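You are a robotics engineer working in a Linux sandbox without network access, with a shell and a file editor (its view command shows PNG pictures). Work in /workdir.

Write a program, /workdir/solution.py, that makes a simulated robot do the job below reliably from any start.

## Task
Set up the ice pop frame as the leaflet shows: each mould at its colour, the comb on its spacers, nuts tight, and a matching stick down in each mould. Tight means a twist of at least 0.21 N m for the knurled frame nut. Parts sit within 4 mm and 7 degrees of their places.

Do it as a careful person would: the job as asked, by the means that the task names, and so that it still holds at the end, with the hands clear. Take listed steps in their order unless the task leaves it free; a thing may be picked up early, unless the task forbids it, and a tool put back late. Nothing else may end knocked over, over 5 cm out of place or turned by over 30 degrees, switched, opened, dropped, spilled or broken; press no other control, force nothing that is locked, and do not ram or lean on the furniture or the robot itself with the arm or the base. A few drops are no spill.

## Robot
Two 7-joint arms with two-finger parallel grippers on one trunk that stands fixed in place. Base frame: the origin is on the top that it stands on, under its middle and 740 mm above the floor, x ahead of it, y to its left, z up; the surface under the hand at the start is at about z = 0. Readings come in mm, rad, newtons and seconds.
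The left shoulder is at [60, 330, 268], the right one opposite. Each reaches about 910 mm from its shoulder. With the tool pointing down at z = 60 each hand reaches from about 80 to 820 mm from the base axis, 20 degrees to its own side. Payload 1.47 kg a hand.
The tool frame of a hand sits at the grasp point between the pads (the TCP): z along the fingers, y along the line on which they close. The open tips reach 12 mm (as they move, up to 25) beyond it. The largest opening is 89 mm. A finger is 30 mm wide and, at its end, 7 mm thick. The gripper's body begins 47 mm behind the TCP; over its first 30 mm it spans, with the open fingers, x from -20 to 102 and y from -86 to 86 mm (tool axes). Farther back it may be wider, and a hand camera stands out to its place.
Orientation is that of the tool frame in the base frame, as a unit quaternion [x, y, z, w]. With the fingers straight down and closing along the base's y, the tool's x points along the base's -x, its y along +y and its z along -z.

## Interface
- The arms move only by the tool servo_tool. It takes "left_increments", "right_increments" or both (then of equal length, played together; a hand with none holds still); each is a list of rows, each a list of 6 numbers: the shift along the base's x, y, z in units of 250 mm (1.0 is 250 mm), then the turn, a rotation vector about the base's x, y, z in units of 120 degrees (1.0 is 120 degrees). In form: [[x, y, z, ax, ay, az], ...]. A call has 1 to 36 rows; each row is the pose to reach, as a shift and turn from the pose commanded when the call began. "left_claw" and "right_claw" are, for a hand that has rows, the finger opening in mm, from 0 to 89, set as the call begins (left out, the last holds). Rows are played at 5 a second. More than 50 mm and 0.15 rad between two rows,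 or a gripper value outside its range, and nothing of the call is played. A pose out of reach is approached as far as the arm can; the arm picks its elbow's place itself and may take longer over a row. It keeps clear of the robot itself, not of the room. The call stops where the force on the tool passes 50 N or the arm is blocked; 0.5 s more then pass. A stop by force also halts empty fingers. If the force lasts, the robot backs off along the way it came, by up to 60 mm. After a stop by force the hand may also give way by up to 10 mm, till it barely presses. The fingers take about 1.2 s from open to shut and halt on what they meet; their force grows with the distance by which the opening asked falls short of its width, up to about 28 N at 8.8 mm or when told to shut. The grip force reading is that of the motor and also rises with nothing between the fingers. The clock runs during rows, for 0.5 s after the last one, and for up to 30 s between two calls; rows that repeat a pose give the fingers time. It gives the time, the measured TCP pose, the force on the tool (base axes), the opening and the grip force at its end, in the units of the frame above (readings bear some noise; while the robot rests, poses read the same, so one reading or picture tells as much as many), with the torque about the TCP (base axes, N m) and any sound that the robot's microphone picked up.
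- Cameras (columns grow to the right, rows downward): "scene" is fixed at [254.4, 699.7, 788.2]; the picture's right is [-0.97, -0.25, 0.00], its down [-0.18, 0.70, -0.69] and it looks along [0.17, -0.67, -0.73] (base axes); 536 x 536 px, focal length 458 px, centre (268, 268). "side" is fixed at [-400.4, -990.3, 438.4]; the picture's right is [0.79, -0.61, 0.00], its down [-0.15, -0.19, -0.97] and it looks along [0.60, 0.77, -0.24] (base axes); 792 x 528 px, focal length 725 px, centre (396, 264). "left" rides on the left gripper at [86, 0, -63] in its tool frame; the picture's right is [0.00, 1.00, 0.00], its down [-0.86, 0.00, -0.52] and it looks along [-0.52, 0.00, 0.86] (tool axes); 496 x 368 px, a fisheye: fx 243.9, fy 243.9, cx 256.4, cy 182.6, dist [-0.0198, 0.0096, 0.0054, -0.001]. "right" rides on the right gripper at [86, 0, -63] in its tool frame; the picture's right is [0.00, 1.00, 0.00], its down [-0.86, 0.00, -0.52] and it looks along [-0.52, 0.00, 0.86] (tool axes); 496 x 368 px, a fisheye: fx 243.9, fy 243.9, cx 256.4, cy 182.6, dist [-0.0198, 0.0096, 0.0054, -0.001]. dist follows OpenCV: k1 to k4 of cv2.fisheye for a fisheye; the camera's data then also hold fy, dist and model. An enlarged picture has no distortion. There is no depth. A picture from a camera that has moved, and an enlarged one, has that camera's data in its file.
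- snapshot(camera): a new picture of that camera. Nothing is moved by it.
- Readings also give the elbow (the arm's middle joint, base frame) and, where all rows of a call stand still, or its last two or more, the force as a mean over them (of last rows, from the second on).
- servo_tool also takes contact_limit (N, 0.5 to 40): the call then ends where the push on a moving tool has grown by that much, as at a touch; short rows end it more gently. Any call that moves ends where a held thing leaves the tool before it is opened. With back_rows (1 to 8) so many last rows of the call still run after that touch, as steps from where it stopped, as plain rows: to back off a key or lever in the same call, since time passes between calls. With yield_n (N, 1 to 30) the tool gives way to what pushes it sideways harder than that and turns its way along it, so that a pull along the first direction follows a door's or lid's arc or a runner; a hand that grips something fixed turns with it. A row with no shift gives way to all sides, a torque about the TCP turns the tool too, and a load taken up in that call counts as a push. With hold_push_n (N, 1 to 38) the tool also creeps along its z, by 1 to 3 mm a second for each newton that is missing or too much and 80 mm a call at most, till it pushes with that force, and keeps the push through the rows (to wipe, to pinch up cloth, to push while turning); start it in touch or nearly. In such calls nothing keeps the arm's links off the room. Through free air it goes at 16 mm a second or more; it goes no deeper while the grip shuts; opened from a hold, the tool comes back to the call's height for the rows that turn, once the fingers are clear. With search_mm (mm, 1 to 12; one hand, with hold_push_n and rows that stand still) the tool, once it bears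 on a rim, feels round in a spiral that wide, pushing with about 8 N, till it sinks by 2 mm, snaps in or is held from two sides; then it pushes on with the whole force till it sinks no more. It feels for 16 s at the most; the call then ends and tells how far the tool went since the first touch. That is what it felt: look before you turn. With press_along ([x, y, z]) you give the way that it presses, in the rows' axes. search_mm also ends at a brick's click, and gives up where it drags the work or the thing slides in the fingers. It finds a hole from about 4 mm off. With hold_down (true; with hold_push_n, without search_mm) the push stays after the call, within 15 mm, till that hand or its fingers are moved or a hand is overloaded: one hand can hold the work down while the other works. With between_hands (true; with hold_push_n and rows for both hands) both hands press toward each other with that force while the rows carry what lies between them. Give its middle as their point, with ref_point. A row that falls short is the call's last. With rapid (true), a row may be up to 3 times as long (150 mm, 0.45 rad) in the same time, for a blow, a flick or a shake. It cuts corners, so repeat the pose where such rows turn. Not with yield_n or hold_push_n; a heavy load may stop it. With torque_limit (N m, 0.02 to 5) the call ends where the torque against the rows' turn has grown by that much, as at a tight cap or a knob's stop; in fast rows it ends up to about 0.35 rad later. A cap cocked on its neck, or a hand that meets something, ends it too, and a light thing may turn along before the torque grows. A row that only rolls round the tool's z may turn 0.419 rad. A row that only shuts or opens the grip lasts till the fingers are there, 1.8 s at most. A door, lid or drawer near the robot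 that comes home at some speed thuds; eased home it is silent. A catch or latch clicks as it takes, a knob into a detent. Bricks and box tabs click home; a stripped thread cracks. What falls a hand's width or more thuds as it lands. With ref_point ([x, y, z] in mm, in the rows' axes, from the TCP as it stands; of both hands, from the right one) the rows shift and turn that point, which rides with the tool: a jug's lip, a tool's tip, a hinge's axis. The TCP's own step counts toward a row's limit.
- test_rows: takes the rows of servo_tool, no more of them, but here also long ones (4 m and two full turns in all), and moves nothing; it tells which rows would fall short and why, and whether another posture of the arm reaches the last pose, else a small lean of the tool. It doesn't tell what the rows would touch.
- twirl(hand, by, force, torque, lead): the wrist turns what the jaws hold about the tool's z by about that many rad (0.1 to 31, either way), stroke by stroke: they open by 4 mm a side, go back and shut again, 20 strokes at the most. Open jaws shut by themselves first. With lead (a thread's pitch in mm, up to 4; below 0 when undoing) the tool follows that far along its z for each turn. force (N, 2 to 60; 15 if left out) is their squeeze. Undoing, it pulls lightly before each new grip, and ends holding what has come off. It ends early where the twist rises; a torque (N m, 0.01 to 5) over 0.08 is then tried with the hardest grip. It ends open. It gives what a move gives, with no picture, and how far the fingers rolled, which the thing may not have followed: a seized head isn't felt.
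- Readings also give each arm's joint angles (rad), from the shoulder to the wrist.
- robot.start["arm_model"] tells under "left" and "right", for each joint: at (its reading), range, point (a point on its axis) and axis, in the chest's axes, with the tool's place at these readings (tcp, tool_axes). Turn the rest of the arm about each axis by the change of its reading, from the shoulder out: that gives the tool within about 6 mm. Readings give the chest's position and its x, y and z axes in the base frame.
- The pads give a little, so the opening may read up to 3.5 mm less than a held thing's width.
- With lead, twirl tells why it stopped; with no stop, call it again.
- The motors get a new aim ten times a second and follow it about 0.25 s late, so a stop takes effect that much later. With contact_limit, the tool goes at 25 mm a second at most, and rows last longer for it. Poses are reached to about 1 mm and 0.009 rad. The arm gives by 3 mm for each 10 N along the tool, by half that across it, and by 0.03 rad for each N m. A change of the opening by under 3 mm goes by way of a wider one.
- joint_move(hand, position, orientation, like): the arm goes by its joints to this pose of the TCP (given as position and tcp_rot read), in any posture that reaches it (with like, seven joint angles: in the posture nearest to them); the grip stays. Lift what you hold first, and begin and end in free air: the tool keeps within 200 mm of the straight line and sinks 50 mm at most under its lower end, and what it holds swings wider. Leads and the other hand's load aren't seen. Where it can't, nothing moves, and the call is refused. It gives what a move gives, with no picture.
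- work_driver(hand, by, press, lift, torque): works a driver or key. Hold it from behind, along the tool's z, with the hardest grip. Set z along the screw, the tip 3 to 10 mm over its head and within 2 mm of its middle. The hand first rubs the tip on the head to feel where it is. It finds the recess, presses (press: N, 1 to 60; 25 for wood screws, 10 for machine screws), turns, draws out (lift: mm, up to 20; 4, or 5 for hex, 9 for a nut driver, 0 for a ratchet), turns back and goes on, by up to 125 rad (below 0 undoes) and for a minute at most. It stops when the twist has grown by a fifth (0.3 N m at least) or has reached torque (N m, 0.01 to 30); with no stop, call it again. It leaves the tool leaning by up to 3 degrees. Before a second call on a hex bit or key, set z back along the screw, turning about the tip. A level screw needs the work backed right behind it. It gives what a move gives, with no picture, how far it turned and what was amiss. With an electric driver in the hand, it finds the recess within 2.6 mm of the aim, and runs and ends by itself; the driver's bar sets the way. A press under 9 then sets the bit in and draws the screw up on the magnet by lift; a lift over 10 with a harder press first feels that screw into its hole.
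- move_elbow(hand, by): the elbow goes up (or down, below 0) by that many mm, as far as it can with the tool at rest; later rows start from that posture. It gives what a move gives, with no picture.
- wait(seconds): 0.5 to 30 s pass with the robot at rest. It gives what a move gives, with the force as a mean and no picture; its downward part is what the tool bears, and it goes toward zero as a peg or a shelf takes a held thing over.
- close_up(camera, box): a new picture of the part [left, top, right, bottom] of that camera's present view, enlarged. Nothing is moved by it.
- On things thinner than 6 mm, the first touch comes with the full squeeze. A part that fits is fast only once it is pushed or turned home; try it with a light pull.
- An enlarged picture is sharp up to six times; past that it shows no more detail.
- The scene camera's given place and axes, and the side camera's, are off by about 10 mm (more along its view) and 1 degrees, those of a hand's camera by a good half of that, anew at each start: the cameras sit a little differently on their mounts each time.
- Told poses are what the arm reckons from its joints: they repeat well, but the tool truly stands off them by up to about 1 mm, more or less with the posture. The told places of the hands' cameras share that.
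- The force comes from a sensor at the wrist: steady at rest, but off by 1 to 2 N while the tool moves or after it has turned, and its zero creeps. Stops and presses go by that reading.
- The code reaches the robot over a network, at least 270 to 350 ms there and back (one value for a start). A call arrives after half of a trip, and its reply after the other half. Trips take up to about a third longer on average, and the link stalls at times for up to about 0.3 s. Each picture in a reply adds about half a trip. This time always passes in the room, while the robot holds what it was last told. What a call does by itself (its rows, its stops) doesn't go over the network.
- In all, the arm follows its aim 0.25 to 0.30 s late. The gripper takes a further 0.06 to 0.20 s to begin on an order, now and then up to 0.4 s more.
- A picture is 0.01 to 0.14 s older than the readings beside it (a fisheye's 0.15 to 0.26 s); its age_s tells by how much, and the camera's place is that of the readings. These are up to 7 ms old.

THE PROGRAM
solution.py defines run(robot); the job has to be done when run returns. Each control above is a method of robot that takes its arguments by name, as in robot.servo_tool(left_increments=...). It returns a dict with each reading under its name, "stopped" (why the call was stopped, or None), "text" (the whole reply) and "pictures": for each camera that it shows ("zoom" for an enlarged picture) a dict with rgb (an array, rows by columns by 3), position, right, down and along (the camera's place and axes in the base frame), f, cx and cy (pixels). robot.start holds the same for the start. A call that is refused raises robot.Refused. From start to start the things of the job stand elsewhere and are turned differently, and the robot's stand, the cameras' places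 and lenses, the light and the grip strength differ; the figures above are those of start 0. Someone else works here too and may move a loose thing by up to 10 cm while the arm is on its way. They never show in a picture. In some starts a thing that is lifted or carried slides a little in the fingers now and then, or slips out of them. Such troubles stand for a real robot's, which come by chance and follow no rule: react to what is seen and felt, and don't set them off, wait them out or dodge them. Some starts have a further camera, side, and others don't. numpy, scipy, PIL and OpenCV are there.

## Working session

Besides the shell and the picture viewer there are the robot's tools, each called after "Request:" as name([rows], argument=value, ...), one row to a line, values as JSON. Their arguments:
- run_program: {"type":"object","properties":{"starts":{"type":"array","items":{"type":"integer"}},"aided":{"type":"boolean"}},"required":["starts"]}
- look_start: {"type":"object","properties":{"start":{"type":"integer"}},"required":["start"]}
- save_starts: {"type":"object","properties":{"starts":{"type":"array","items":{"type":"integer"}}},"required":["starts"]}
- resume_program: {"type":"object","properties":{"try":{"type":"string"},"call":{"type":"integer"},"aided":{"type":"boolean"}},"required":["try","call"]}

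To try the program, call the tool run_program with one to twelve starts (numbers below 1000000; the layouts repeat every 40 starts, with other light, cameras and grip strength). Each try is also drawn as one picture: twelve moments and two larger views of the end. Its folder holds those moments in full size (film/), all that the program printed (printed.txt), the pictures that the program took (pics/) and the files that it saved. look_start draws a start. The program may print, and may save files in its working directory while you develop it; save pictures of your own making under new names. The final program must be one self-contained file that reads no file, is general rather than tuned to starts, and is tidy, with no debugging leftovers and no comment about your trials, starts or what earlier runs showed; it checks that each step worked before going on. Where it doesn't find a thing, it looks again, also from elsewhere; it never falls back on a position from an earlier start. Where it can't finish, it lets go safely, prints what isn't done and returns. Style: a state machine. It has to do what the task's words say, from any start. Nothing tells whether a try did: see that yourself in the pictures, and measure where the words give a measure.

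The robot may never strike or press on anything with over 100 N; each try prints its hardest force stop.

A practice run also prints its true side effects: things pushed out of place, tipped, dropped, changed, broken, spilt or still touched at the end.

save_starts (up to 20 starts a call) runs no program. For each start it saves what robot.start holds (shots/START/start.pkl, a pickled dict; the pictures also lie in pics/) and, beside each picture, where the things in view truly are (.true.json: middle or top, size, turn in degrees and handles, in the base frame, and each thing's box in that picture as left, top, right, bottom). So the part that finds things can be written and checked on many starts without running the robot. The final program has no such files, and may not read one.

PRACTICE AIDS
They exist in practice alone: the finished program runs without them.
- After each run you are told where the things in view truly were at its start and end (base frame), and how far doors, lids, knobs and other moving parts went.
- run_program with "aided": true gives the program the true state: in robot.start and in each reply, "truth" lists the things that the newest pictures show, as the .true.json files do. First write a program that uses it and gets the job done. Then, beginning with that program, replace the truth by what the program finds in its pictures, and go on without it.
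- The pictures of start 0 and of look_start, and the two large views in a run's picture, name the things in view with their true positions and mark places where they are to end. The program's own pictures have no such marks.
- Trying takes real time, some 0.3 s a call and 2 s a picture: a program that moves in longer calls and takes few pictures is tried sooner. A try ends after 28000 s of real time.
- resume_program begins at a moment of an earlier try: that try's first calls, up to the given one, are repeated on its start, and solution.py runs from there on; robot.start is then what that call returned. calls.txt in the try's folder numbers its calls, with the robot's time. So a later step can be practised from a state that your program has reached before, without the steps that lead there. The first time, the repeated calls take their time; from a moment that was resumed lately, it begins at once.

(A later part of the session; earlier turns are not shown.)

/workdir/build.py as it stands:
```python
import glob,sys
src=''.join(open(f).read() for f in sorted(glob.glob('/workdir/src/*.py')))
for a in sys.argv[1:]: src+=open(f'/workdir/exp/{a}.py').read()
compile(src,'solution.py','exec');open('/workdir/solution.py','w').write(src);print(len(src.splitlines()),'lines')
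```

```bash
cd /workdir && cat dev.py lg.py ov.py d9.py exp/logtail.py exp/trace.py; nproc
```

```text
import numpy as np,cv2,pickle,glob
from mont import mont
def load(*parts):
    g={}
    for f in sorted(glob.glob('/workdir/src/*.py')):
        if (not parts and not f.split('/')[-1].startswith('z')) or f.split('/')[-1][0] in parts: exec(compile(open(f).read(),f,'exec'),g)
    return g
def overlay(g,view,bodies,others=(),up=2,crop=None,reach=3):
    im=cv2.resize(np.uint8(np.clip(view.rgb,0,255)),None,fx=up,fy=up,interpolation=cv2.INTER_CUBIC);allp=[]
    for b in bodies:
        t=g['Trace'](view,b,others,reach)
        if not len(t.index): continue
        o,c=t.edges();allp.append(t.pixels)
        for p,oo,cc in zip(t.pixels,o,c):
            cv2.circle(im,tuple(np.int32(((p+.5)*up-.5)*16)),14,(0,255,0) if cc>0 and abs(oo)<1.2 else (255,0,0),-1,cv2.LINE_AA,4)
    if crop and allp:
        P=np.vstack(allp)*up;c=(P.min(0)+P.max(0))/2;r=np.ptp(P,axis=0).max()/2*1.2+8
        im=cv2.warpAffine(im,np.array([[1,0,r-c[0]],[0,1,r-c[1]]])*crop/(2*r),(crop,crop))
    return im
def show(T): 
    from scipy.spatial.transform import Rotation
    return '(%.1f %.1f %.1f | %.2f %.2f %.2f)'%(*T[:3,3],*Rotation.from_matrix(T[:3,:3]).as_euler('xyz',degrees=True))
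def pinhole(P,f=230):
    K=np.array([[P['f'],0,P['cx']-.5],[0,P['f'],P['cy']-.5],[0,0,1]]);N=np.array([[f,0,247.5],[0,f,199.5],[0,0,1.]])
    return dict(P,rgb=cv2.fisheye.undistortImage(P['rgb'],K,np.array(P['dist'],float),Knew=N,new_size=(496,400)),f=f,cx=248,cy=200)
def readlog(run):
    from PIL import Image
    out=[];f=open(f'{run}/log.pkl','rb')
    while True:
        try: n,name,k,r=pickle.load(f)
        except Exception: break
        out.append((n,name,k,r))
    return out
_zoom={}
def withrgb(run,n,r):
    from PIL import Image
    if run not in _zoom: _zoom[run]=dict(zip([e[0] for e in readlog(run) if e[1]=='close_up' and not isinstance(e[3],str)],sorted(int(f.split('/')[-1].split('_')[0]) for f in glob.glob(f'{run}/pics/*_zoom.png'))))
    n=_zoom[run].get(n,n)
    return dict(r,pictures={c:dict(p,rgb=np.array(Image.open(f'{run}/pics/{n:03d}_{c}.png').convert('RGB'))) for c,p in r.get('pictures',{}).items()})
def views_of(g,run,upto=10**9,frm=0):
    L=readlog(run)
    class Stub:
        class Refused(Exception): pass
        start=withrgb(run,0,L[0][3])
        def close_up(s,**k): return s.next
    r=Stub();c=g['Cell'](r);V=[]
    for n,name,k,rep in L[1:]:
        if n>upto: break
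        if isinstance(rep,str): continue
        if name=='close_up':
            if n<frm: continue
            r.next=withrgb(run,n,rep);a=c.arms[k['camera']=='right'];v=a.picture();v.n=n;v.arm=a;v.tool=a.pose;v.opening=a.opening;V.append(v)
        else: c.readings.update(rep)
    return c,V
def truth_error(g,s,p):
    from lay import things
    name={'mould':'pop mould','stick':'pop stick','comb':'comb','spacer':'spacer','nut':'nut'}[p.kind.name]
    T=[t for t in things(s%40) if name in t['name'] and (p.colour in t['name'] or p.colour in('white','blue'))]
    if not T: return '%s %s t%.0f'%(p.kind.name,p.middle.round(),g['tilt_of'](p.pose)*57.3),0
    t=min(T,key=lambda t:np.linalg.norm(t['centre']-p.middle));d=p.middle-t['centre'];dy=(g['heading'](p.pose[:3,0])*57.3-t['yaw']+90)%180-90 if not p.kind.is_round and t['tilt']<30 else 0;dt=g['tilt_of'](p.pose)*57.3-t['tilt']
    return '%s %s d%s y%.0f t%.0f/%.0f'%(p,np.int32(t['centre']),d.round(1),dy,dt+t['tilt'],t['tilt']),max(np.linalg.norm(d),abs(dy)/(6 if p.kind.name=='stick' else 2),abs(dt)/2)
def states(run):
    out=[];f=open(f'{run}/states.pkl','rb')
    while True:
        try: out.append(pickle.load(f))
        except Exception: return out
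def restore(g,c,st):
    K={k.shape:k for k,_,_ in g['PARTS']};c.things=[]
    for name,col,pose,rest,seat in st[2]:
        sh=g[name]
        if sh in K: b=g['Part'](K[sh],col,pose);b.at_rest=rest;b.seat=seat or None
        else: b=g['Body'](sh,pose,col)
        if name=='TABLE': c.table=b
        else: c.things.append(b)
        if name=='FRAME': c.frame=b
    for a,m in zip(c.arms,st[3]): a.mount.pose=m
    return None if st[4] is None else c.things[st[4]]
def at(g,run,n,before=False,frm=None):
    S=states(run);st=[s for s in S if s[0]>=n];st=st[0] if st and not before else [s for s in S if s[0]<n][-1]
    c,V=views_of(g,run,n,n if frm is None else frm);p=restore(g,c,st);return c,V,p
from dev import *
import sys
from scipy.spatial.transform import Rotation as R
run=sys.argv[1];a,b=int(sys.argv[2]),int(sys.argv[3]);full=len(sys.argv)>4
L=readlog(run);cur={}
for n,name,k,r in L:
    prev=dict(cur)
    if isinstance(r,dict): cur.update(r)
    if not a<=n<=b: continue
    if isinstance(r,str): print(n,name,'REFUSED',r);continue
    h=k.get('hand') or k.get('camera') or ('left' if 'left_increments' in k else 'right')
    if name in('close_up','test_rows'): print(n,name,h,r['text'][:200] if 'short' in r['text'] else '');continue
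    s=''
    if h+'_increments' in k:
        row=np.array(k[h+'_increments'][-1]);p=np.array(prev[h+'_position'])+row[:3]*250;Q=R.from_rotvec(row[3:]*2*np.pi/3)*R.from_quat(prev[h+'_tcp_rot'])
        s='rows %d err %s %s'%(len(k[h+'_increments']),np.round(cur[h+'_position']-p,1),np.round((R.from_quat(cur[h+'_tcp_rot'])*Q.inv()).as_rotvec()*57.3,1))
    print(n,'%.1f'%cur['t'],name,h,{x:y for x,y in k.items() if 'incr' not in x and x not in('hand','like','position','orientation')},s,'pos',cur[h+'_position'],'F',cur[h+'_wrist_force'],'M',cur[h+'_moment'],'g',cur[h+'_gripper_width'],cur[h+'_gripper_force'],(r.get('stopped') or '')[:60])
    if full: print('    ',r['text'][:int(sys.argv[4])])
from dev import *
import sys
g=load();run=sys.argv[1];ims=[]
for a in sys.argv[3:]:
    n=int(a.rstrip('br'));c,V,p=at(g,run,n,'b' in a)
    ims.append(overlay(g,V[0],[] if 'r' in a else c.things+[b for b in V[0].robot_bodies if b.shape is g['FINGER']],c.things))
mont(ims,'v/a.png',int(2/float(sys.argv[2])),float(sys.argv[2]))
from dev import *
import time,sys
g=load();globals().update(g)
for run in sys.argv[1:]:
    s=int(run.split('start')[1]);c,V=views_of(g,run);t=time.time();T=[];Lk=Lookout(c)
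    F=[View(p,Mount()) for n,p in c.robot.start['pictures'].items() if n not in HANDS]
    c.table=table=find_table(V[:2]+F,[a.linkage.shoulder for a in c.arms]);G=Ground(table.pose,TABLE_SIZE,5.0)
    comb=find_part(V,COMBS,'blue',G,[],0)
    M=[Freedom(a.mount,(4,4,10,.7,.7,.7),np.eye(4)) for a in c.arms]
    fit(V,[Freedom(comb,ON_TABLE)],[],(12,8,5,3),True,M)
    K=c.things=[comb];c.frame=find_fixture(V,FRAME,table,K);K.append(c.frame)
    fit(V,[Freedom(b,ON_TABLE) for b in K],K,(4,3,2,2),mounts=M);comb.refit(V,K);Lk.find_missing(V)
    Lk.look=lambda *a,**k:None
    try: lab=''.join(x[0] for x in Lk.read_labels(V))
    except Trouble: lab='-'
    print(s,'t %.1f'%(time.time()-t),lab,'%.0f %.0f'%(heading(c.frame.pose[:3,0])/DEG,heading(comb.pose[:3,0])/DEG),[(k.name,cc) for k,cc in Lk.missing()[1]],[str(b) for b in K if Lk.doubts(V,b)])
    for p in c.parts():
        m,e=truth_error(g,s,p)
        if e>3 or not p.at_rest or (p.kind is NUTS and tilt_of(p.pose)>.1): print('  ',m,p.at_rest)
    for p in c.parts():
        t=time.time();P=GripPlanner(c,p,[]);x=(170*np.sign((inverse(c.frame.pose)@p.pose)[0,3])) if p.kind.is_round else 0 if p.kind is COMBS else 120
        seat=Seat(c,p.kind,p.colour,x)
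        tr=P.plan_into(seat);how='direct'
        if not tr: tr=P.plan_aside(seat.pose[:3,3]);how='staged'
        if how!='direct' or tr.cost>9 or time.time()-t>1.5: print('   ',p,np.int32(p.middle),how,tr and '%s w%d/%d p%d r%d cost %.1f lean %.0f -> %s t%.0f'%(tr.arm.hand,tr.grip.width,tr.grip.opening,tr.grip.pitch,tr.grip.roll,tr.cost,180-tilt_of(p.pose@tr.grip.in_part)/DEG,np.int32(tr.goal[:3,3]),tilt_of(tr.goal)/DEG),'%.1fs'%(time.time()-t))


# ======== dev only
import pickle, time, traceback
class Logged:
    def __init__(s, robot):
        s.r, s.start, s.Refused, s.n, s.t = robot, robot.start, robot.Refused, 0, 0
        s.f = open('log.pkl', 'wb'); s.txt = open('notes.txt', 'w'); s.put('start', {}, robot.start); globals()['LOG'] = s
    def put(s, name, k, r):
        if isinstance(r, dict):
            s.t = r.get('t', s.t)
            r = dict(r, pictures={c: {a: b for a, b in p.items() if a != 'rgb'} for c, p in r.get('pictures', {}).items()})
        pickle.dump((s.n, name, k, r), s.f); s.f.flush()
    def note(s, *a): print('%3d %5.0f' % (s.n, s.t), *a, file=s.txt, flush=True)
    def __getattr__(s, name):
        def f(**k):
            s.n += 1
            try: r = getattr(s.r, name)(**k)
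            except s.r.Refused as e: s.put(name, k, str(e)); s.note('REFUSED', name, e); raise
            s.put(name, k, r)
            if r.get('stopped'): s.note('stopped', name, r['stopped'][:230])
            return r
        return f
def _sh(T): return '(%.1f %.1f %.1f|%.1f %.1f %.1f)'%(*T[:3,3],*Rotation.from_matrix(T[:3,:3]).as_euler('xyz',degrees=True))
def _d(A,B): return '[%.1f %.1f %.1f|%.1f %.1f %.1f]'%(*(B[:3,3]-A[:3,3]),*turn_between(A,B)/DEG)
def _wrap(cls,name,after):
    f=getattr(cls,name)
    @functools.wraps(f)
    def w(s,*a,**k):
        gen=after(s,*a,**k);next(gen);t=time.process_time()
        try: r=f(s,*a,**k)
        except Trouble as e: LOG.note('TROUBLE',name,str(e)[:200]);raise
        try: gen.send((r,time.process_time()-t))
        except StopIteration: pass
        return r
    setattr(cls,name,w)
def _state(name):
    def after(s):
        r,dt=yield
        p=s.transfer;c=s.cell
        pickle.dump((LOG.n,name,[(next(k for k,v in globals().items() if v is b.shape),b.colour,b.pose,getattr(b,'at_rest',None),bool(getattr(b,'seat',None))) for b in c.things+[c.table]],[a.mount.pose for a in c.arms],c.things.index(p.part) if p and p.part in c.things else None),_SF);_SF.flush()
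        if name=='survey':
            LOG.note('survey cpu %.0f'%dt,_sh(c.frame.pose),*[_sh(a.mount.pose) for a in c.arms],'missing',len(s.lookout.missing()[0]),[(k.name,cc) for k,cc in s.lookout.missing()[1]],[str(b)+_sh(b.pose) for b in c.parts() if not b.at_rest])
        elif name=='choose' and r==s.approach: LOG.note('== %s %s %s w%d/%d p%d r%d cost %.1f -> %s cpu %.1f'%(p.part,_sh(p.part.pose),p.arm.hand,p.grip.width,p.grip.opening,p.grip.pitch,p.grip.roll,p.cost,p.seat or _sh(p.goal),dt))
        elif name=='grip': LOG.note('  grip',p.arm.opening,p.arm.reading('wrist_force'))
        elif name in('lower','tighten','feel'): LOG.note(' ',name,_d(p.goal,p.part.pose),p.arm.reading('wrist_force'),p.arm.reading('moment'))
        elif name in('recover','inspect','give_up','finish') or dt>3: LOG.note(' ',name,'cpu %.1f'%dt)
    return after
for _n in 'survey choose approach grip lift carry aim lower feel tighten release check recover inspect finish give_up drag'.split():
    if hasattr(Job,_n): _wrap(Job,_n,_state(_n))
def _refit(s,views,*a,**k):
    p=s.pose;r,dt=yield
    if len(views)<3: LOG.note('    refit',s,_d(p,s.pose),'%.2f'%r)
_wrap(Part,'refit',_refit)
def _fl(s,arm,view,**k):
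    p=arm.load.pose;r,dt=yield
    I=inverse(arm.pose);G=shift(Z*arm.load.kind.grip_height);LOG.note('    load',_d(I@p@G,I@arm.load.pose@G),'%.2f %d'%support(view if isinstance(view,list) else [view],arm.load,s.cell.things,.3))
_wrap(Lookout,'fit_load',_fl)
def _ff(s,views,*a,**k):
    p=s.cell.frame.pose;r,dt=yield
    LOG.note('    frame',r,_d(p,s.cell.frame.pose),'%.2f %d'%support(views,s.cell.frame,s.cell.things,.8))
_wrap(Lookout,'fit_frame',_ff)
def run(robot):
    global _SF
    _SF=open('states.pkl','wb')
    job=Job(Logged(robot))
    try: job.run()
    finally: print('t',LOG.t,'calls',LOG.n)
def _tv(s,*a,**k):
    r,dt=yield
    if dt>2: LOG.note('    travel cpu %.1f'%dt)
_wrap(Arm,'travel',_tv)
def _dt(s,*a,**k):
    r,dt=yield
    LOG.note('    detour',r and len(r),'cpu %.1f'%dt)
_wrap(Arm,'detour',_dt)
import builtins
_np=[0]
def print(*a,**k):
    if 'file' in k: return builtins.print(*a,**k)
    t=' '.join(map(str,a));_np[0]+=1
    if _np[0]<5 or not t.startswith('Trouble'): builtins.print(t[:100])
2
```

```bash
cd /workdir && cp -r src bak/src2 && python3 build.py logtail trace
```

```text
2169 lines
```

Request:
run_program(starts=[4,11])

```text
start 4: the program ran to its end; ended at 1635 s after 791 calls; force stops 0; side effects: none; picture: runs/016_start4/film.png
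truly, at the start (base frame, mm): ice pop frame middle [351.0, -19.0, 65.0], turned -95.0 degrees; orange pop mould middle [605.0, 225.0, 42.0], turned -30.0 degrees; pink pop mould middle [317.0, 225.0, 50.0], turned -90.0 degrees; green pop mould middle [281.0, 414.0, 42.0], turned -55.0 degrees; orange pop mould middle [317.0, 285.0, 50.0], turned -90.0 degrees; green pop mould middle [507.0, 199.0, 42.0], turned 71.0 degrees; pink pop mould middle [388.0, 451.0, 42.0], turned -31.0 degrees; orange pop stick middle [321.0, -400.0, 62.0], turned -101.0 degrees; pink pop stick middle [390.0, -365.0, 62.0], turned -101.0 degrees; green pop stick middle [380.0, -412.0, 62.0], turned -101.0 degrees; orange pop stick middle [399.0, -318.0, 62.0], turned -101.0 degrees; green pop stick middle [340.0, -306.0, 62.0], turned -101.0 degrees; pink pop stick middle [331.0, -353.0, 62.0], turned -101.0 degrees; stick comb middle [214.0, -14.0, 6.0], turned -102.0 degrees; spacer middle [118.0, 157.0, 11.0], turned -55.0 degrees; spacer middle [73.0, -175.0, 11.0], turned -171.0 degrees
truly, at the end (base frame, mm): ice pop frame middle [351.0, -19.0, 65.0], turned -95.0 degrees; orange pop mould middle [349.0, -43.0, 52.0], turned -95.0 degrees; pink pop mould middle [340.0, -138.0, 52.0], turned -95.0 degrees; green pop mould middle [354.0, 4.0, 52.0], turned -95.0 degrees; orange pop mould middle [362.0, 101.0, 52.0], turned -95.0 degrees; green pop mould middle [345.0, -91.0, 52.0], turned 85.0 degrees; pink pop mould middle [358.0, 52.0, 52.0], turned -95.0 degrees; orange pop stick middle [349.0, -42.0, 96.0], turned -94.0 degrees; pink pop stick middle [389.0, -365.0, 62.0], turned -101.0 degrees; green pop stick middle [380.0, -412.0, 62.0], turned -101.0 degrees;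 orange pop stick middle [362.0, 102.0, 96.0], turned -95.0 degrees; green pop stick middle [340.0, -306.0, 62.0], turned -101.0 degrees; pink pop stick middle [331.0, -353.0, 62.0], turned -101.0 degrees; stick comb middle [352.0, -18.0, 108.0], turned -95.0 degrees; spacer middle [367.0, 150.0, 91.0], turned -125.0 degrees; spacer middle [336.0, -188.0, 91.0], turned -133.0 degrees
Trouble in 'carry': stopped in row 1 (left hand): the held thing left the tool; the commanded pose i
Trouble in 'carry': stopped in row 1 (left hand): the held thing left the tool; the commanded pose i
Trouble in 'check': the orange stick isn't where it was put
Trouble in 'check': the orange stick isn't where it was put
Not done: orange stick at -120 mm, orange stick at +24 mm, pink stick at -72 mm, pink stick at +120 
t 1634.4 calls 791

start 11: the program ran to its end; ended at 1566 s after 777 calls; force stops 0; side effects: none; picture: runs/016_start11/film.png
truly, at the start (base frame, mm): ice pop frame middle [348.0, 64.0, 65.0], turned -90.0 degrees; orange pop mould middle [415.0, 393.0, 50.0], turned -73.0 degrees; pink pop mould middle [351.0, 311.0, 50.0], turned -73.0 degrees; green pop mould middle [315.0, 425.0, 50.0], turned -73.0 degrees; orange pop mould middle [333.0, 368.0, 50.0], turned -73.0 degrees; green pop mould middle [466.0, 160.0, 42.0], turned 177.0 degrees; pink pop mould middle [397.0, 451.0, 50.0], turned -73.0 degrees; orange pop stick middle [321.0, -318.0, 62.0], turned -95.0 degrees; pink pop stick middle [385.0, -276.0, 62.0], turned -95.0 degrees; green pop stick middle [381.0, -324.0, 62.0], turned -95.0 degrees; orange pop stick middle [389.0, -228.0, 62.0], turned -95.0 degrees; green pop stick middle [330.0, -223.0, 62.0], turned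 -95.0 degrees; pink pop stick middle [325.0, -271.0, 62.0], turned -95.0 degrees; stick comb middle [254.0, 59.0, 6.0], turned -91.0 degrees; spacer middle [235.0, 275.0, 11.0], turned -177.0 degrees; spacer middle [188.0, -154.0, 11.0], turned -73.0 degrees
truly, at the end (base frame, mm): ice pop frame middle [347.0, 64.0, 65.0], turned -90.0 degrees; orange pop mould middle [349.0, 184.0, 52.0], turned -90.0 degrees; pink pop mould middle [348.0, -56.0, 52.0], turned -90.0 degrees; green pop mould middle [348.0, 88.0, 52.0], turned -90.0 degrees; orange pop mould middle [348.0, 40.0, 52.0], turned -90.0 degrees; green pop mould middle [348.0, -8.0, 52.0], turned 90.0 degrees; pink pop mould middle [349.0, 136.0, 52.0], turned -90.0 degrees; orange pop stick middle [348.0, 39.0, 96.0], turned -91.0 degrees; pink pop stick middle [385.0, -276.0, 62.0], turned -95.0 degrees; green pop stick middle [381.0, -324.0, 62.0], turned -95.0 degrees; orange pop stick middle [349.0, 183.0, 96.0], turned -90.0 degrees; green pop stick middle [330.0, -223.0, 62.0], turned -95.0 degrees; pink pop stick middle [325.0, -271.0, 62.0], turned -95.0 degrees; stick comb middle [348.0, 64.0, 108.0], turned -90.0 degrees; spacer middle [349.0, 234.0, 91.0], turned -150.0 degrees; spacer middle [347.0, -105.0, 91.0], turned -83.0 degrees
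Trouble in 'check': the orange stick isn't where it was put
Trouble in 'check': the orange stick isn't where it was put
Trouble in 'choose': no orange stick is in sight
Trouble in 'choose': no orange stick is in sight
Not done: orange stick at -120 mm, pink stick at -72 mm, pink stick at +120 mm, green stick at -24 m
t 1565.7 calls 777
```

```bash
cd /workdir && grep -n "== blue comb" runs/016_start4/notes.txt | head -3; awk '/== white spacer/{f=1} f' runs/016_start4/notes.txt | head -120 | cut -c1-200
```

```text
85:262   428 == blue comb (213.0 -13.3 0.0|0.0 -0.0 -102.4) right w36/50 p0 r0 cost 0.8 -> blue comb at +0 mm cpu 0.0
226   375 == white spacer (116.9 158.4 0.0|-0.0 -0.0 -77.8) left w20/34 p-10 r0 cost 3.2 -> white spacer at -170 mm cpu 0.5
230   379     refit white spacer [1.4 -0.3 0.0|0.0 0.0 -0.0] 0.94
232   384   grip 19.6 [0. 0. 0.]
238   388     load [0.4 0.4 0.4|0.1 -0.3 -0.0] 0.81 242
238   388     frame True [-0.3 0.1 0.9|-0.0 0.0 -0.2] 0.93 198
239   393   lower [0.0 -0.5 -0.2|0.1 -0.1 0.0] [-0.2  0.1  0.7] [-0.02  0.    0.  ]
242   396     frame True [0.3 0.5 -0.3|-0.0 0.0 0.1] 0.90 175
242   396     refit white spacer [0.1 0.6 -0.3|1.1 0.7 1.9] 0.93
242   396 == white spacer (71.3 -173.4 0.0|-0.0 0.0 59.1) left w20/34 p10 r0 cost 4.6 -> white spacer at +170 mm cpu 0.3
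245   401 TROUBLE travel left hand would fall short: row 9, 10, 11, 12, 13, 14 (row 9: the arm would meet the other arm; short by 22.0 mm and 0.035 rad; another posture of the arm reaches the last pos
245   401 == white spacer (71.3 -173.4 0.0|-0.0 0.0 59.1) right w20/34 p-20 r0 cost 7.2 -> white spacer at +170 mm cpu 0.6
250   410     refit white spacer [1.0 -0.5 0.0|0.0 0.0 0.0] 0.96
252   415   grip 18.4 [0.1 0.  0.8]
258   419     load [0.5 -0.3 0.5|-0.1 -0.3 0.0] 0.90 202
258   419     frame True [0.5 -0.2 0.7|0.0 -0.0 0.2] 0.87 186
259   425   lower [0.1 0.4 -0.3|-0.2 -0.0 0.3] [ 0.3 -0.6  1. ] [-0.04  0.01  0.01]
262   428     frame True [0.1 0.5 -0.0|0.0 -0.0 0.0] 0.93 171
262   428     refit white spacer [0.1 1.3 0.5|-0.3 0.2 -0.0] 0.97
262   428 == blue comb (213.0 -13.3 0.0|0.0 -0.0 -102.4) right w36/50 p0 r0 cost 0.8 -> blue comb at +0 mm cpu 0.0
268   436     refit blue comb [0.9 -0.1 -0.0|0.0 -0.0 0.0] 1.01
270   441   grip 35.9 [ 0.4 -0.1  0.3]
276   446     load [-0.2 -0.7 -0.1|0.0 -0.2 -0.1] 0.81 781
276   446     frame True [0.3 0.5 0.2|-0.0 0.0 -0.1] 0.99 181
277   451   lower [0.1 -0.0 0.0|-0.1 -0.1 0.3] [-0.3  0.3  0. ] [ 0.    0.02 -0.07]
280   453     frame True [-0.0 -0.7 -0.2|0.0 -0.0 0.0] 0.92 326
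280   453     refit blue comb [0.2 -0.1 -0.3|0.1 0.3 0.2] 0.99
280   453 == yellow nut (245.5 -265.5 0.0|-0.0 -0.0 -25.3) left w28/42 p0 r0 cost 3.0 -> yellow nut at +170 mm cpu 0.3
289   478     refit yellow nut [-0.6 -1.8 -0.0|-0.0 0.0 -0.0] 0.85
291   484   grip 27.6 [0.  0.2 0.2]
297   488     load [-1.8 0.0 2.9|0.1 2.6 -0.0] 0.85 274
297   488     frame True [-1.3 -1.2 -0.1|0.0 0.0 -0.1] 0.84 323
298   492 stopped servo_tool stopped in row 7 (left hand): the force on the tool changed by as much as was asked; the commanded pose now lies on the row's line, as far along as the tool got
298   492   lower [-0.0 0.2 9.9|-0.2 -0.0 0.1] [-3.   3.7 -0.9] [0.17 0.12 0.  ]
305   633 stopped twirl the grip shut on nothing
306   633   tighten [-1.4 -0.6 11.4|1.3 1.5 -65.3] [0.4 1.  0.6] [-0.05  0.08 -0.01]
309   636     frame True [-1.4 0.7 -0.0|0.0 0.0 -0.2] 0.94 116
309   636     refit yellow nut [-2.0 0.3 1.0|-2.3 2.8 -0.2] 0.95
309   636 == yellow nut (107.2 216.2 0.0|0.0 0.0 122.1) right w28/42 p0 r0 cost 13.8 -> yellow nut at -170 mm cpu 0.1
309   636     detour 108 cpu 0.1
319   664     refit yellow nut [1.6 0.8 -0.0|-0.0 -0.0 0.0] 0.96
321   669   grip 27.9 [-0.1  0.4 -0.1]
328   675     load [0.2 -0.4 0.2|0.0 0.2 -0.0] 0.80 265
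328   675     frame True [2.0 0.4 0.1|-0.0 0.0 -0.0] 0.95 149
329   679 stopped servo_tool stopped in row 8 (right hand): the force on the tool changed by as much as was asked; the commanded pose now lies on the row's line, as far along as the tool got
329   679   lower [0.9 0.0 7.9|-0.2 -0.0 0.3] [-0.5 -0.8  0.7] [ 0.08 -0.06  0.  ]
338   866 stopped twirl the twist at the wrist rose to the torque asked for
339   866   tighten [0.4 0.4 -0.2|-0.3 -2.2 141.1] [0.9 0.1 0.2] [-0.03  0.14  0.02]
342   869     frame True [-0.3 0.1 -0.1|-0.0 0.0 -0.0] 0.97 263
342   869     refit yellow nut [0.1 0.4 -0.0|0.6 -0.9 -0.6] 0.96
342   869 == orange stick (398.1 -316.6 4.0|0.0 0.0 79.3) right w16/30 p0 r0 cost 1.8 -> orange stick at -120 mm cpu 0.0
346   873     refit orange stick [0.5 -0.8 -0.0|0.0 0.0 -0.4] 0.80
348   879   grip 16.0 [0.3 0.  0.4]
354   884     load [0.2 -0.1 0.2|0.2 -0.1 0.1] 0.75 558
354   884     frame True [-0.2 -0.2 0.4|-0.0 -0.0 -0.0] 0.98 170
355   891   lower [0.2 -0.7 -1.0|0.0 -0.2 -0.1] [ 0.1 -0.5 -0.1] [0.06 0.02 0.01]
358   894     frame True [0.0 0.1 -0.6|0.0 0.0 0.0] 0.99 231
358   894     refit orange stick [-0.1 5.1 -4.6|2.1 -0.0 -0.3] 0.62
358   894 TROUBLE check the orange stick isn't where it was put
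369   908     frame True [-0.2 0.2 0.7|0.0 -0.0 0.0] 0.97 717
423   998   recover cpu 9.6
423   998 == orange stick (320.5 -399.3 4.0|0.0 0.0 79.4) right w16/30 p0 r0 cost 2.5 -> orange stick at +24 mm cpu 0.0
427  1004     refit orange stick [0.6 -0.4 -0.0|0.0 0.0 2.9] 0.83
429  1010   grip 16.0 [0.1 0.1 0.5]
438  1019     load [0.6 0.5 0.6|0.1 -0.2 0.1] 0.78 502
438  1019     frame True [0.3 -0.1 -0.1|-0.0 -0.0 0.0] 0.99 149
439  1026   lower [-0.1 -0.3 -0.4|-0.1 -0.0 0.3] [-0.2  0.1  0.1] [-0.01 -0.03  0.01]
442  1029     frame True [0.1 0.2 -0.5|-0.0 -0.0 -0.0] 0.94 159
442  1029     refit orange stick [-0.1 -9.8 -5.0|-5.3 0.1 1.3] 0.77
442  1029 TROUBLE check the orange stick isn't where it was put
455  1052     frame True [-0.9 0.0 0.2|0.0 -0.0 0.0] 0.95 1118
512  1150   recover cpu 12.2
521  1164     frame True [1.0 -0.3 -0.1|0.0 0.0 -0.1] 0.95 997
521  1164 == orange stick (349.5 -41.7 37.8|-0.1 0.4 87.8) left w16/30 p0 r0 cost 2.6 -> orange stick at +24 mm cpu 0.0
527  1175     refit orange stick [-1.7 6.6 0.1|3.3 0.3 -2.5] 0.68
529  1180   grip 16.0 [1.7 0.3 0.1]
534  1184     load [-3.5 -0.4 0.7|-0.0 -2.3 0.0] 0.71 510
534  1184     frame True [-1.6 0.1 0.5|0.0 -0.0 0.0] 0.99 175
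535  1190   lower [0.2 -0.9 0.0|-0.2 -0.3 0.1] [ 0.1 -2.8  0.4] [-0.1   0.01  0.  ]
538  1193     frame True [0.1 -0.1 -0.5|0.0 -0.0 -0.0] 0.95 152
538  1193     refit orange stick [-0.2 5.3 -4.0|2.3 0.1 0.2] 0.63
538  1193 TROUBLE check the orange stick isn't where it was put
549  1210     frame True [0.5 0.6 0.3|0.0 -0.0 0.2] 0.94 1156
598  1294   recover cpu 9.5
607  1309     frame True [0.6 -0.5 -0.1|0.0 -0.0 -0.2] 0.95 728
607  1309 TROUBLE choose no orange stick is in sight
616  1319     frame True [-0.1 0.3 0.1|-0.0 -0.0 0.0] 0.91 957
665  1407   recover cpu 12.4
665  1407 TROUBLE choose no orange stick is in sight
674  1422     frame True [-0.9 -0.6 -0.1|-0.0 -0.0 -0.1] 0.94 1096
728  1518   recover cpu 12.7
728  1518 TROUBLE choose no orange stick is in sight
737  1530     frame True [-0.0 -0.1 -0.1|-0.0 -0.0 0.0] 0.94 1100
789  1626   recover cpu 13.0
791  1634   give_up cpu 0.0
```

View /workdir/runs/016_start4/film.png

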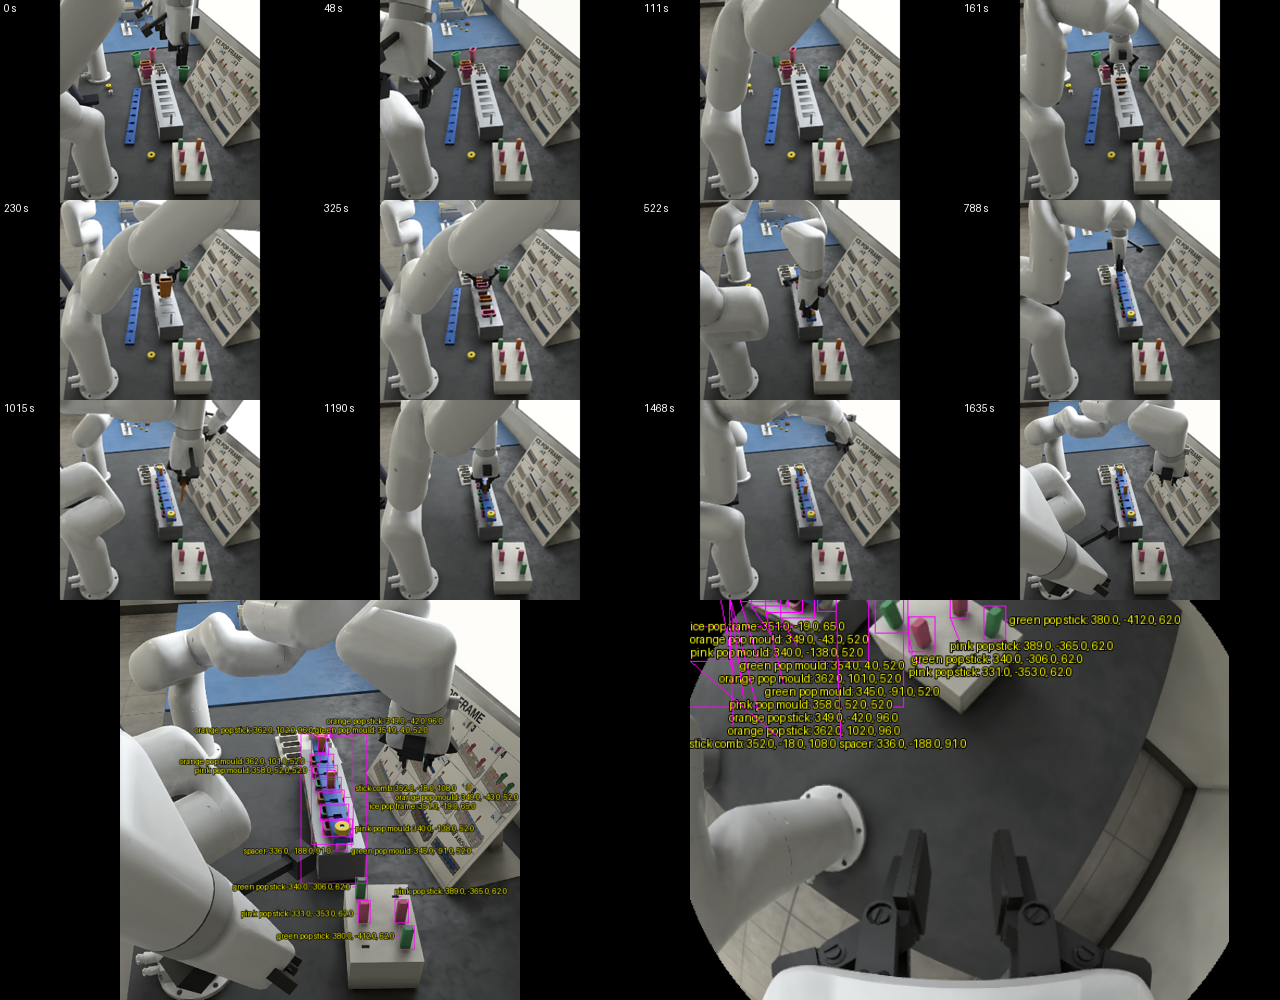

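```bash
cd /workdir && python3 lg.py runs/016_start4 298 306 420 | cut -c1-460; python3 lg.py runs/016_start4 329 339 420 | cut -c1-460
```

```text
298 491.8 servo_tool left {'contact_limit': 7} rows 8 err [ 0.3  0.1 10.4] [-0.  -0.  -0.2] pos [334.8, -190.6, 156.1] F [-3.0, 3.7, -0.9] M [0.17, 0.12, 0.0] g 27.6 27.7 stopped in row 7 (left hand): the force on the tool changed 
     t: 491.8
left_position: [334.8, -190.6, 156.1]
left_tcp_rot: [-0.463, 0.886, 0.009, 0.019]
left_wrist_force: [-3.0, 3.7, -0.9]
left_moment: [0.17, 0.12, 0.0]
left_gripper_width: 27.6
left_gripper_force: 27.7
left_joint angles: [1.035, 0.475, 0.079, 1.611, -0.084, 1.077, -1.035]
left_elbow: [149.1, 173.0, 504.9]
right_position: [-359.8, -682.7, 388.1]
right_tcp_rot: [-0.627, 0.779, -0.002, -0.001]
right_wrist_force: [
299 521.9 twirl left {'by': 8, 'lead': 2.5, 'torque': 0.3}  pos [334.2, -188.0, 155.0] F [-0.2, 0.5, -0.3] M [-0.06, -0.01, -0.01] g 41.2 0.0 
     t: 521.9
left_position: [334.2, -188.0, 155.0]
left_tcp_rot: [0.37, 0.929, 0.018, 0.006]
left_wrist_force: [-0.2, 0.5, -0.3]
left_mean force: [-0.16, 0.48, -0.25]
left_moment: [-0.06, -0.01, -0.01]
left_gripper_width: 41.2
left_gripper_force: 0.0
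left_joint angles: [0.562, 0.56, 0.672, 1.614, -0.415, 1.122, -2.552]
left_elbow: [204.1, 201.0, 493.8]
right_position: [-359.8, -682.7, 388.1]
right_tcp_rot: [-0.627, 0.779
300 close_up left 
301 561.7 twirl left {'by': 8, 'lead': 2.5, 'torque': 0.3}  pos [335.0, -188.4, 154.3] F [0.1, 0.3, -0.2] M [-0.03, 0.03, 0.0] g 39.1 0.0 
     t: 561.7
left_position: [335.0, -188.4, 154.3]
left_tcp_rot: [-0.326, 0.945, 0.01, 0.019]
left_wrist_force: [0.1, 0.3, -0.2]
left_mean force: [0.23, -0.22, -0.19]
left_moment: [-0.03, 0.03, 0.0]
left_gripper_width: 39.1
left_gripper_force: 0.0
left_joint angles: [0.677, 0.524, 0.52, 1.616, -0.328, 1.101, -1.182]
left_elbow: [187.9, 192.8, 498.8]
right_position: [-359.8, -682.6, 388.1]
right_tcp_rot: [-0.627, 0.779, -
302 close_up left 
303 592.7 twirl left {'by': 8, 'lead': 2.5, 'torque': 0.3}  pos [335.5, -188.4, 154.8] F [0.1, 1.0, -0.3] M [-0.14, 0.03, -0.02] g 39.1 0.0 
     t: 592.7
left_position: [335.5, -188.4, 154.8]
left_tcp_rot: [0.505, 0.863, 0.018, 0.009]
left_wrist_force: [0.1, 1.0, -0.3]
left_mean force: [-0.01, 0.39, -0.39]
left_moment: [-0.14, 0.03, -0.02]
left_gripper_width: 39.1
left_gripper_force: 0.0
left_joint angles: [0.435, 0.623, 0.85, 1.616, -0.546, 1.152, -2.775]
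left_elbow: [224.0, 210.1, 486.0]
right_position: [-359.8, -682.6, 388.1]
right_tcp_rot: [-0.627, 0.779,
304 close_up left 
305 632.7 twirl left {'by': 8, 'lead': 2.5, 'torque': 0.3}  pos [332.6, -189.9, 157.7] F [0.4, 1.0, 0.6] M [-0.05, 0.08, -0.01] g 0.0 23.1 the grip shut on nothing
     t: 632.7
left_position: [332.6, -189.9, 157.7]
left_tcp_rot: [0.089, 0.996, 0.014, 0.017]
left_wrist_force: [0.4, 1.0, 0.6]
left_mean force: [-1.0, 1.5, 3.46]
left_moment: [-0.05, 0.08, -0.01]
left_gripper_width: 0.0
left_gripper_force: 23.1
left_joint angles: [0.539, 0.569, 0.712, 1.614, -0.45, 1.129, -1.946]
left_elbow: [207.1, 202.0, 494.1]
right_position: [-359.8, -682.7, 388.1]
right_tcp_rot: [-0.627, 0.779, -0.
306 close_up left 
329 678.6 servo_tool right {'contact_limit': 7} rows 8 err [ 1.1 -0.1  8.2] [-0.1 -0.   0. ] pos [366.9, 151.3, 151.6] F [-0.5, -0.8, 0.7] M [0.08, -0.06, 0.0] g 27.9 27.9 stopped in row 8 (right hand): the force on the tool changed
     t: 678.6
left_position: [-35.5, 870.4, 387.1]
left_tcp_rot: [0.989, -0.149, -0.001, -0.001]
left_wrist_force: [0.4, 0.0, -0.3]
left_moment: [0.0, 0.07, 0.0]
left_gripper_width: 41.6
left_gripper_force: 0.1
left_joint angles: [-1.44, 0.318, -0.408, 1.203, 0.124, 1.644, -2.119]
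left_elbow: [57.0, 469.0, 531.0]
right_position: [366.9, 151.3, 151.6]
right_tcp_rot: [0.767, -0.641, 0.0, 0.0]
right_wrist_force: [-0.5, -0.8,
330 717.3 twirl right {'by': 8, 'lead': 2.5, 'torque': 0.3}  pos [367.2, 150.4, 150.5] F [1.7, 0.5, 0.2] M [-0.08, 0.26, 0.01] g 41.6 0.1 
     t: 717.3
left_position: [-35.5, 870.4, 387.1]
left_tcp_rot: [0.989, -0.149, -0.001, -0.001]
left_wrist_force: [0.3, 0.3, 0.0]
left_mean force: [0.3, 0.06, 0.13]
left_moment: [-0.04, 0.06, 0.01]
left_gripper_width: 41.6
left_gripper_force: 0.0
left_joint angles: [-1.44, 0.318, -0.408, 1.203, 0.124, 1.644, -2.119]
left_elbow: [57.0, 469.0, 531.0]
right_position: [367.2, 150.4, 150.5]
right_tcp_rot: [1.0, 0.014, 0.002, 
331 close_up right 
332 748.4 twirl right {'by': 8, 'lead': 2.5, 'torque': 0.3}  pos [366.8, 150.3, 148.8] F [-1.0, -0.5, -0.2] M [0.05, -0.14, 0.0] g 41.6 0.1 
     t: 748.4
left_position: [-35.4, 870.4, 387.1]
left_tcp_rot: [0.989, -0.149, -0.001, -0.001]
left_wrist_force: [0.2, -0.1, -0.1]
left_mean force: [0.24, -0.15, -0.22]
left_moment: [0.02, 0.04, 0.0]
left_gripper_width: 41.6
left_gripper_force: 0.0
left_joint angles: [-1.44, 0.318, -0.408, 1.203, 0.124, 1.644, -2.119]
left_elbow: [57.0, 469.0, 531.0]
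right_position: [366.8, 150.3, 148.8]
right_tcp_rot: [-0.662, 0.75, -0
333 close_up right 
334 788.0 twirl right {'by': 8, 'lead': 2.5, 'torque': 0.3}  pos [367.1, 150.0, 146.9] F [1.5, 0.1, 0.2] M [-0.04, 0.24, 0.01] g 41.6 0.1 
     t: 788.0
left_position: [-35.4, 870.4, 387.1]
left_tcp_rot: [0.989, -0.149, -0.001, -0.001]
left_wrist_force: [0.2, -0.1, -0.2]
left_mean force: [0.21, -0.16, -0.13]
left_moment: [0.02, 0.04, 0.0]
left_gripper_width: 41.6
left_gripper_force: 0.0
left_joint angles: [-1.44, 0.318, -0.408, 1.203, 0.124, 1.644, -2.119]
left_elbow: [57.0, 469.0, 531.0]
right_position: [367.1, 150.0, 146.9]
right_tcp_rot: [0.991, -0.136, 0
335 close_up right 
336 828.9 twirl right {'by': 8, 'lead': 2.5, 'torque': 0.3}  pos [365.7, 150.5, 144.7] F [0.5, -0.1, 0.1] M [0.0, 0.08, 0.01] g 41.2 0.0 
     t: 828.9
left_position: [-35.4, 870.4, 387.1]
left_tcp_rot: [0.989, -0.149, -0.001, -0.001]
left_wrist_force: [0.2, -0.3, 0.2]
left_mean force: [0.27, -0.33, 0.08]
left_moment: [0.05, 0.04, 0.01]
left_gripper_width: 41.6
left_gripper_force: 0.0
left_joint angles: [-1.44, 0.318, -0.41, 1.203, 0.124, 1.644, -2.119]
left_elbow: [57.0, 469.0, 531.0]
right_position: [365.7, 150.5, 144.7]
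right_tcp_rot: [0.839, 0.543, 0.01
337 close_up right 
338 866.0 twirl right {'by': 8, 'lead': 2.5, 'torque': 0.3}  pos [366.7, 150.4, 143.5] F [0.9, 0.1, 0.2] M [-0.03, 0.14, 0.02] g 39.1 0.1 the twist at the wrist rose to the torque asked for
     t: 866.0
left_position: [-35.4, 870.4, 387.1]
left_tcp_rot: [0.989, -0.149, -0.001, -0.001]
left_wrist_force: [0.2, -0.2, 0.4]
left_mean force: [0.25, -0.09, 0.25]
left_moment: [0.03, 0.04, 0.0]
left_gripper_width: 41.6
left_gripper_force: 0.1
left_joint angles: [-1.44, 0.318, -0.41, 1.203, 0.124, 1.644, -2.119]
left_elbow: [57.0, 469.0, 531.0]
right_position: [366.7, 150.4, 143.5]
right_tcp_rot: [0.862, 0.508, 0.011
339 close_up right 
```

```bash
cd /workdir && awk '/== blue comb/{f=1} f' runs/016_start11/notes.txt | head -52 | cut -c1-170
```

```text
186   300 == blue comb (254.7 59.9 0.0|0.0 -0.0 -91.3) left w40/40 p22 r0 cost 3.6 -> (218.8 60.7 0.0|0.0 -0.0 -91.3) cpu 1.0
190   305     refit blue comb [0.2 -0.7 -0.0|0.0 0.0 -0.1] 0.82
191   308   grip 40.3 [-0.1 -0.1  0. ]
195   314     refit blue comb [1.6 -0.1 0.0|0.0 0.0 -0.3] 0.80
195   314 == blue comb (220.4 60.6 0.0|0.0 -0.0 -91.5) left w36/50 p0 r0 cost 1.3 -> blue comb at +0 mm cpu 0.0
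199   318     refit blue comb [-0.3 0.4 0.0|0.0 -0.0 -0.1] 0.99
201   323   grip 35.8 [-0.3  0.2  1.2]
207   327     load [0.0 -0.2 0.0|-0.2 -0.2 0.3] 0.89 732
207   327     frame True [0.2 -0.6 1.1|-0.0 0.0 -0.1] 0.93 183
208   331 stopped servo_tool stopped in row 6 (left hand): the force on the tool changed by as much as was asked; the commanded pose now lies on the row's line, as far al
208   331   lower [0.2 0.1 27.1|0.1 -0.0 -0.2] [-0.1  0.2 -1.5] [0.05 0.   0.  ]
209   335 stopped servo_tool stopped in row 3 (left hand): it sank and bears again, or is held from two sides; the commanded pose is now the measured one
209   335   feel [0.0 0.0 -0.5|0.0 0.0 0.0] [0.  1.3 0.3] [ 0.11 -0.03  0.07]
210   336   lower [-0.1 0.0 -0.5|0.0 0.0 0.0] [0.2 0.  0.2] [ 0.09 -0.01 -0.01]
213   338     frame True [-0.3 1.4 -0.3|-0.0 0.0 0.0] 0.91 311
213   338     refit blue comb [-0.5 -0.1 -0.7|-0.1 0.9 0.2] 0.98
213   338 == yellow nut (114.2 -233.5 -0.0|0.0 -0.0 146.5) left w28/42 p-20 r0 cost 7.4 -> (203.0 -112.5 0.0|0.0 0.0 150.0) cpu 0.6
217   346     refit yellow nut [0.3 -1.1 0.0|-0.0 -0.0 0.0] 0.93
219   351   grip 27.2 [0.  0.2 0.5]
225   355     load [-0.3 0.1 -0.3|0.0 -0.0 0.0] 0.78 286
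226   358   lower [-0.4 -0.5 0.4|-0.1 -0.1 -0.0] [-0.2  0.5  2.7] [ 0.04  0.02 -0.02]
229   362     refit yellow nut [0.5 0.3 0.0|-0.0 -0.0 0.0] 0.95
229   362 == yellow nut (203.5 -112.2 0.0|-0.0 0.0 150.0) left w28/42 p0 r0 cost 0.5 -> yellow nut at +170 mm cpu 0.1
233   364     refit yellow nut [0.0 -0.1 -0.0|0.0 -0.0 0.0] 0.98
235   369   grip 25.9 [ 0.   0.1 -0.1]
241   374     load [-0.0 -0.2 -0.0|0.0 0.5 0.0] 0.79 216
241   374     frame True [0.5 -0.6 -0.4|0.0 -0.0 0.1] 0.84 219
242   378 stopped servo_tool stopped in row 8 (left hand): the force on the tool changed by as much as was asked; the commanded pose now lies on the row's line, as far al
242   378   lower [0.2 -0.1 7.4|-0.0 0.1 0.2] [0.1 0.4 0.6] [ 0.01  0.   -0.01]
251   548 stopped twirl the twist at the wrist rose to the torque asked for
252   548   tighten [-1.8 -1.1 0.9|-3.0 0.7 -159.4] [ 0.1  1.5 -3.7] [-0.21 -0.01 -0.04]
255   551     frame True [-0.5 0.6 0.2|0.0 -0.0 -0.1] 0.98 201
255   551     refit yellow nut [-1.3 0.2 -0.6|-2.2 2.9 -0.4] 0.98
255   551 == yellow nut (159.8 300.4 -0.0|-0.0 -0.0 -170.5) right w28/42 p-20 r0 cost 10.8 -> (223.0 127.5 0.0|0.0 0.0 120.0) cpu 0.3
260   565 TROUBLE travel right hand would fall short: row 22, 23, 24, 25, 26, 27, 28 (row 22: the arm would meet the other arm; short by 4.0 mm and 0.0 rad; another postu
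260   565 == yellow nut (159.8 300.4 -0.0|-0.0 -0.0 -170.5) left w28/42 p-30 r0 cost 17.5 -> (223.0 127.5 0.0|0.0 0.0 90.0) cpu 0.5
264   572     refit yellow nut [-0.0 -1.0 0.0|-0.0 0.0 0.0] 0.90
266   578   grip 28.2 [0.1 0.2 0.7]
272   585     load [-0.1 0.0 -0.0|0.2 -0.2 -0.1] 0.79 312
273   589 stopped servo_tool stopped in row 4 (left hand): the force on the tool changed by as much as was asked; the commanded pose now lies on the row's line, as far al
273   589   lower [0.1 -0.2 0.2|0.0 0.2 0.3] [ 0.  -0.1  0.6] [-0.03  0.01  0.  ]
276   592     refit yellow nut [0.6 1.3 0.0|0.0 -0.0 -0.0] 0.86
276   592 == yellow nut (223.6 128.8 0.0|-0.0 -0.0 90.0) left w28/42 p0 r0 cost 1.0 -> yellow nut at -170 mm cpu 0.0
280   595     refit yellow nut [-0.0 -0.2 -0.0|-0.0 0.0 0.0] 0.83
282   600   grip 28.2 [ 0.  -0.1  0.1]
288   604     load [0.5 0.4 0.5|0.1 0.5 -0.0] 0.74 270
288   604     frame True [-0.4 -0.3 0.0|-0.0 -0.0 -0.0] 0.80 226
289   608 stopped servo_tool stopped in row 8 (left hand): the force on the tool changed by as much as was asked; the commanded pose now lies on the row's line, as far al
289   608   lower [0.1 -0.6 7.1|-0.1 0.1 -0.1] [0.3 0.  0.5] [-0.05  0.01 -0.02]
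298   787 stopped twirl the twist at the wrist rose to the torque asked for
299   787   tighten [-1.8 -0.3 -0.6|-0.6 -0.2 2.5] [0.  0.  0.2] [ 0.   -0.02 -0.01]
302   790     frame True [-0.5 0.1 0.0|-0.0 -0.0 0.1] 0.98 124
```

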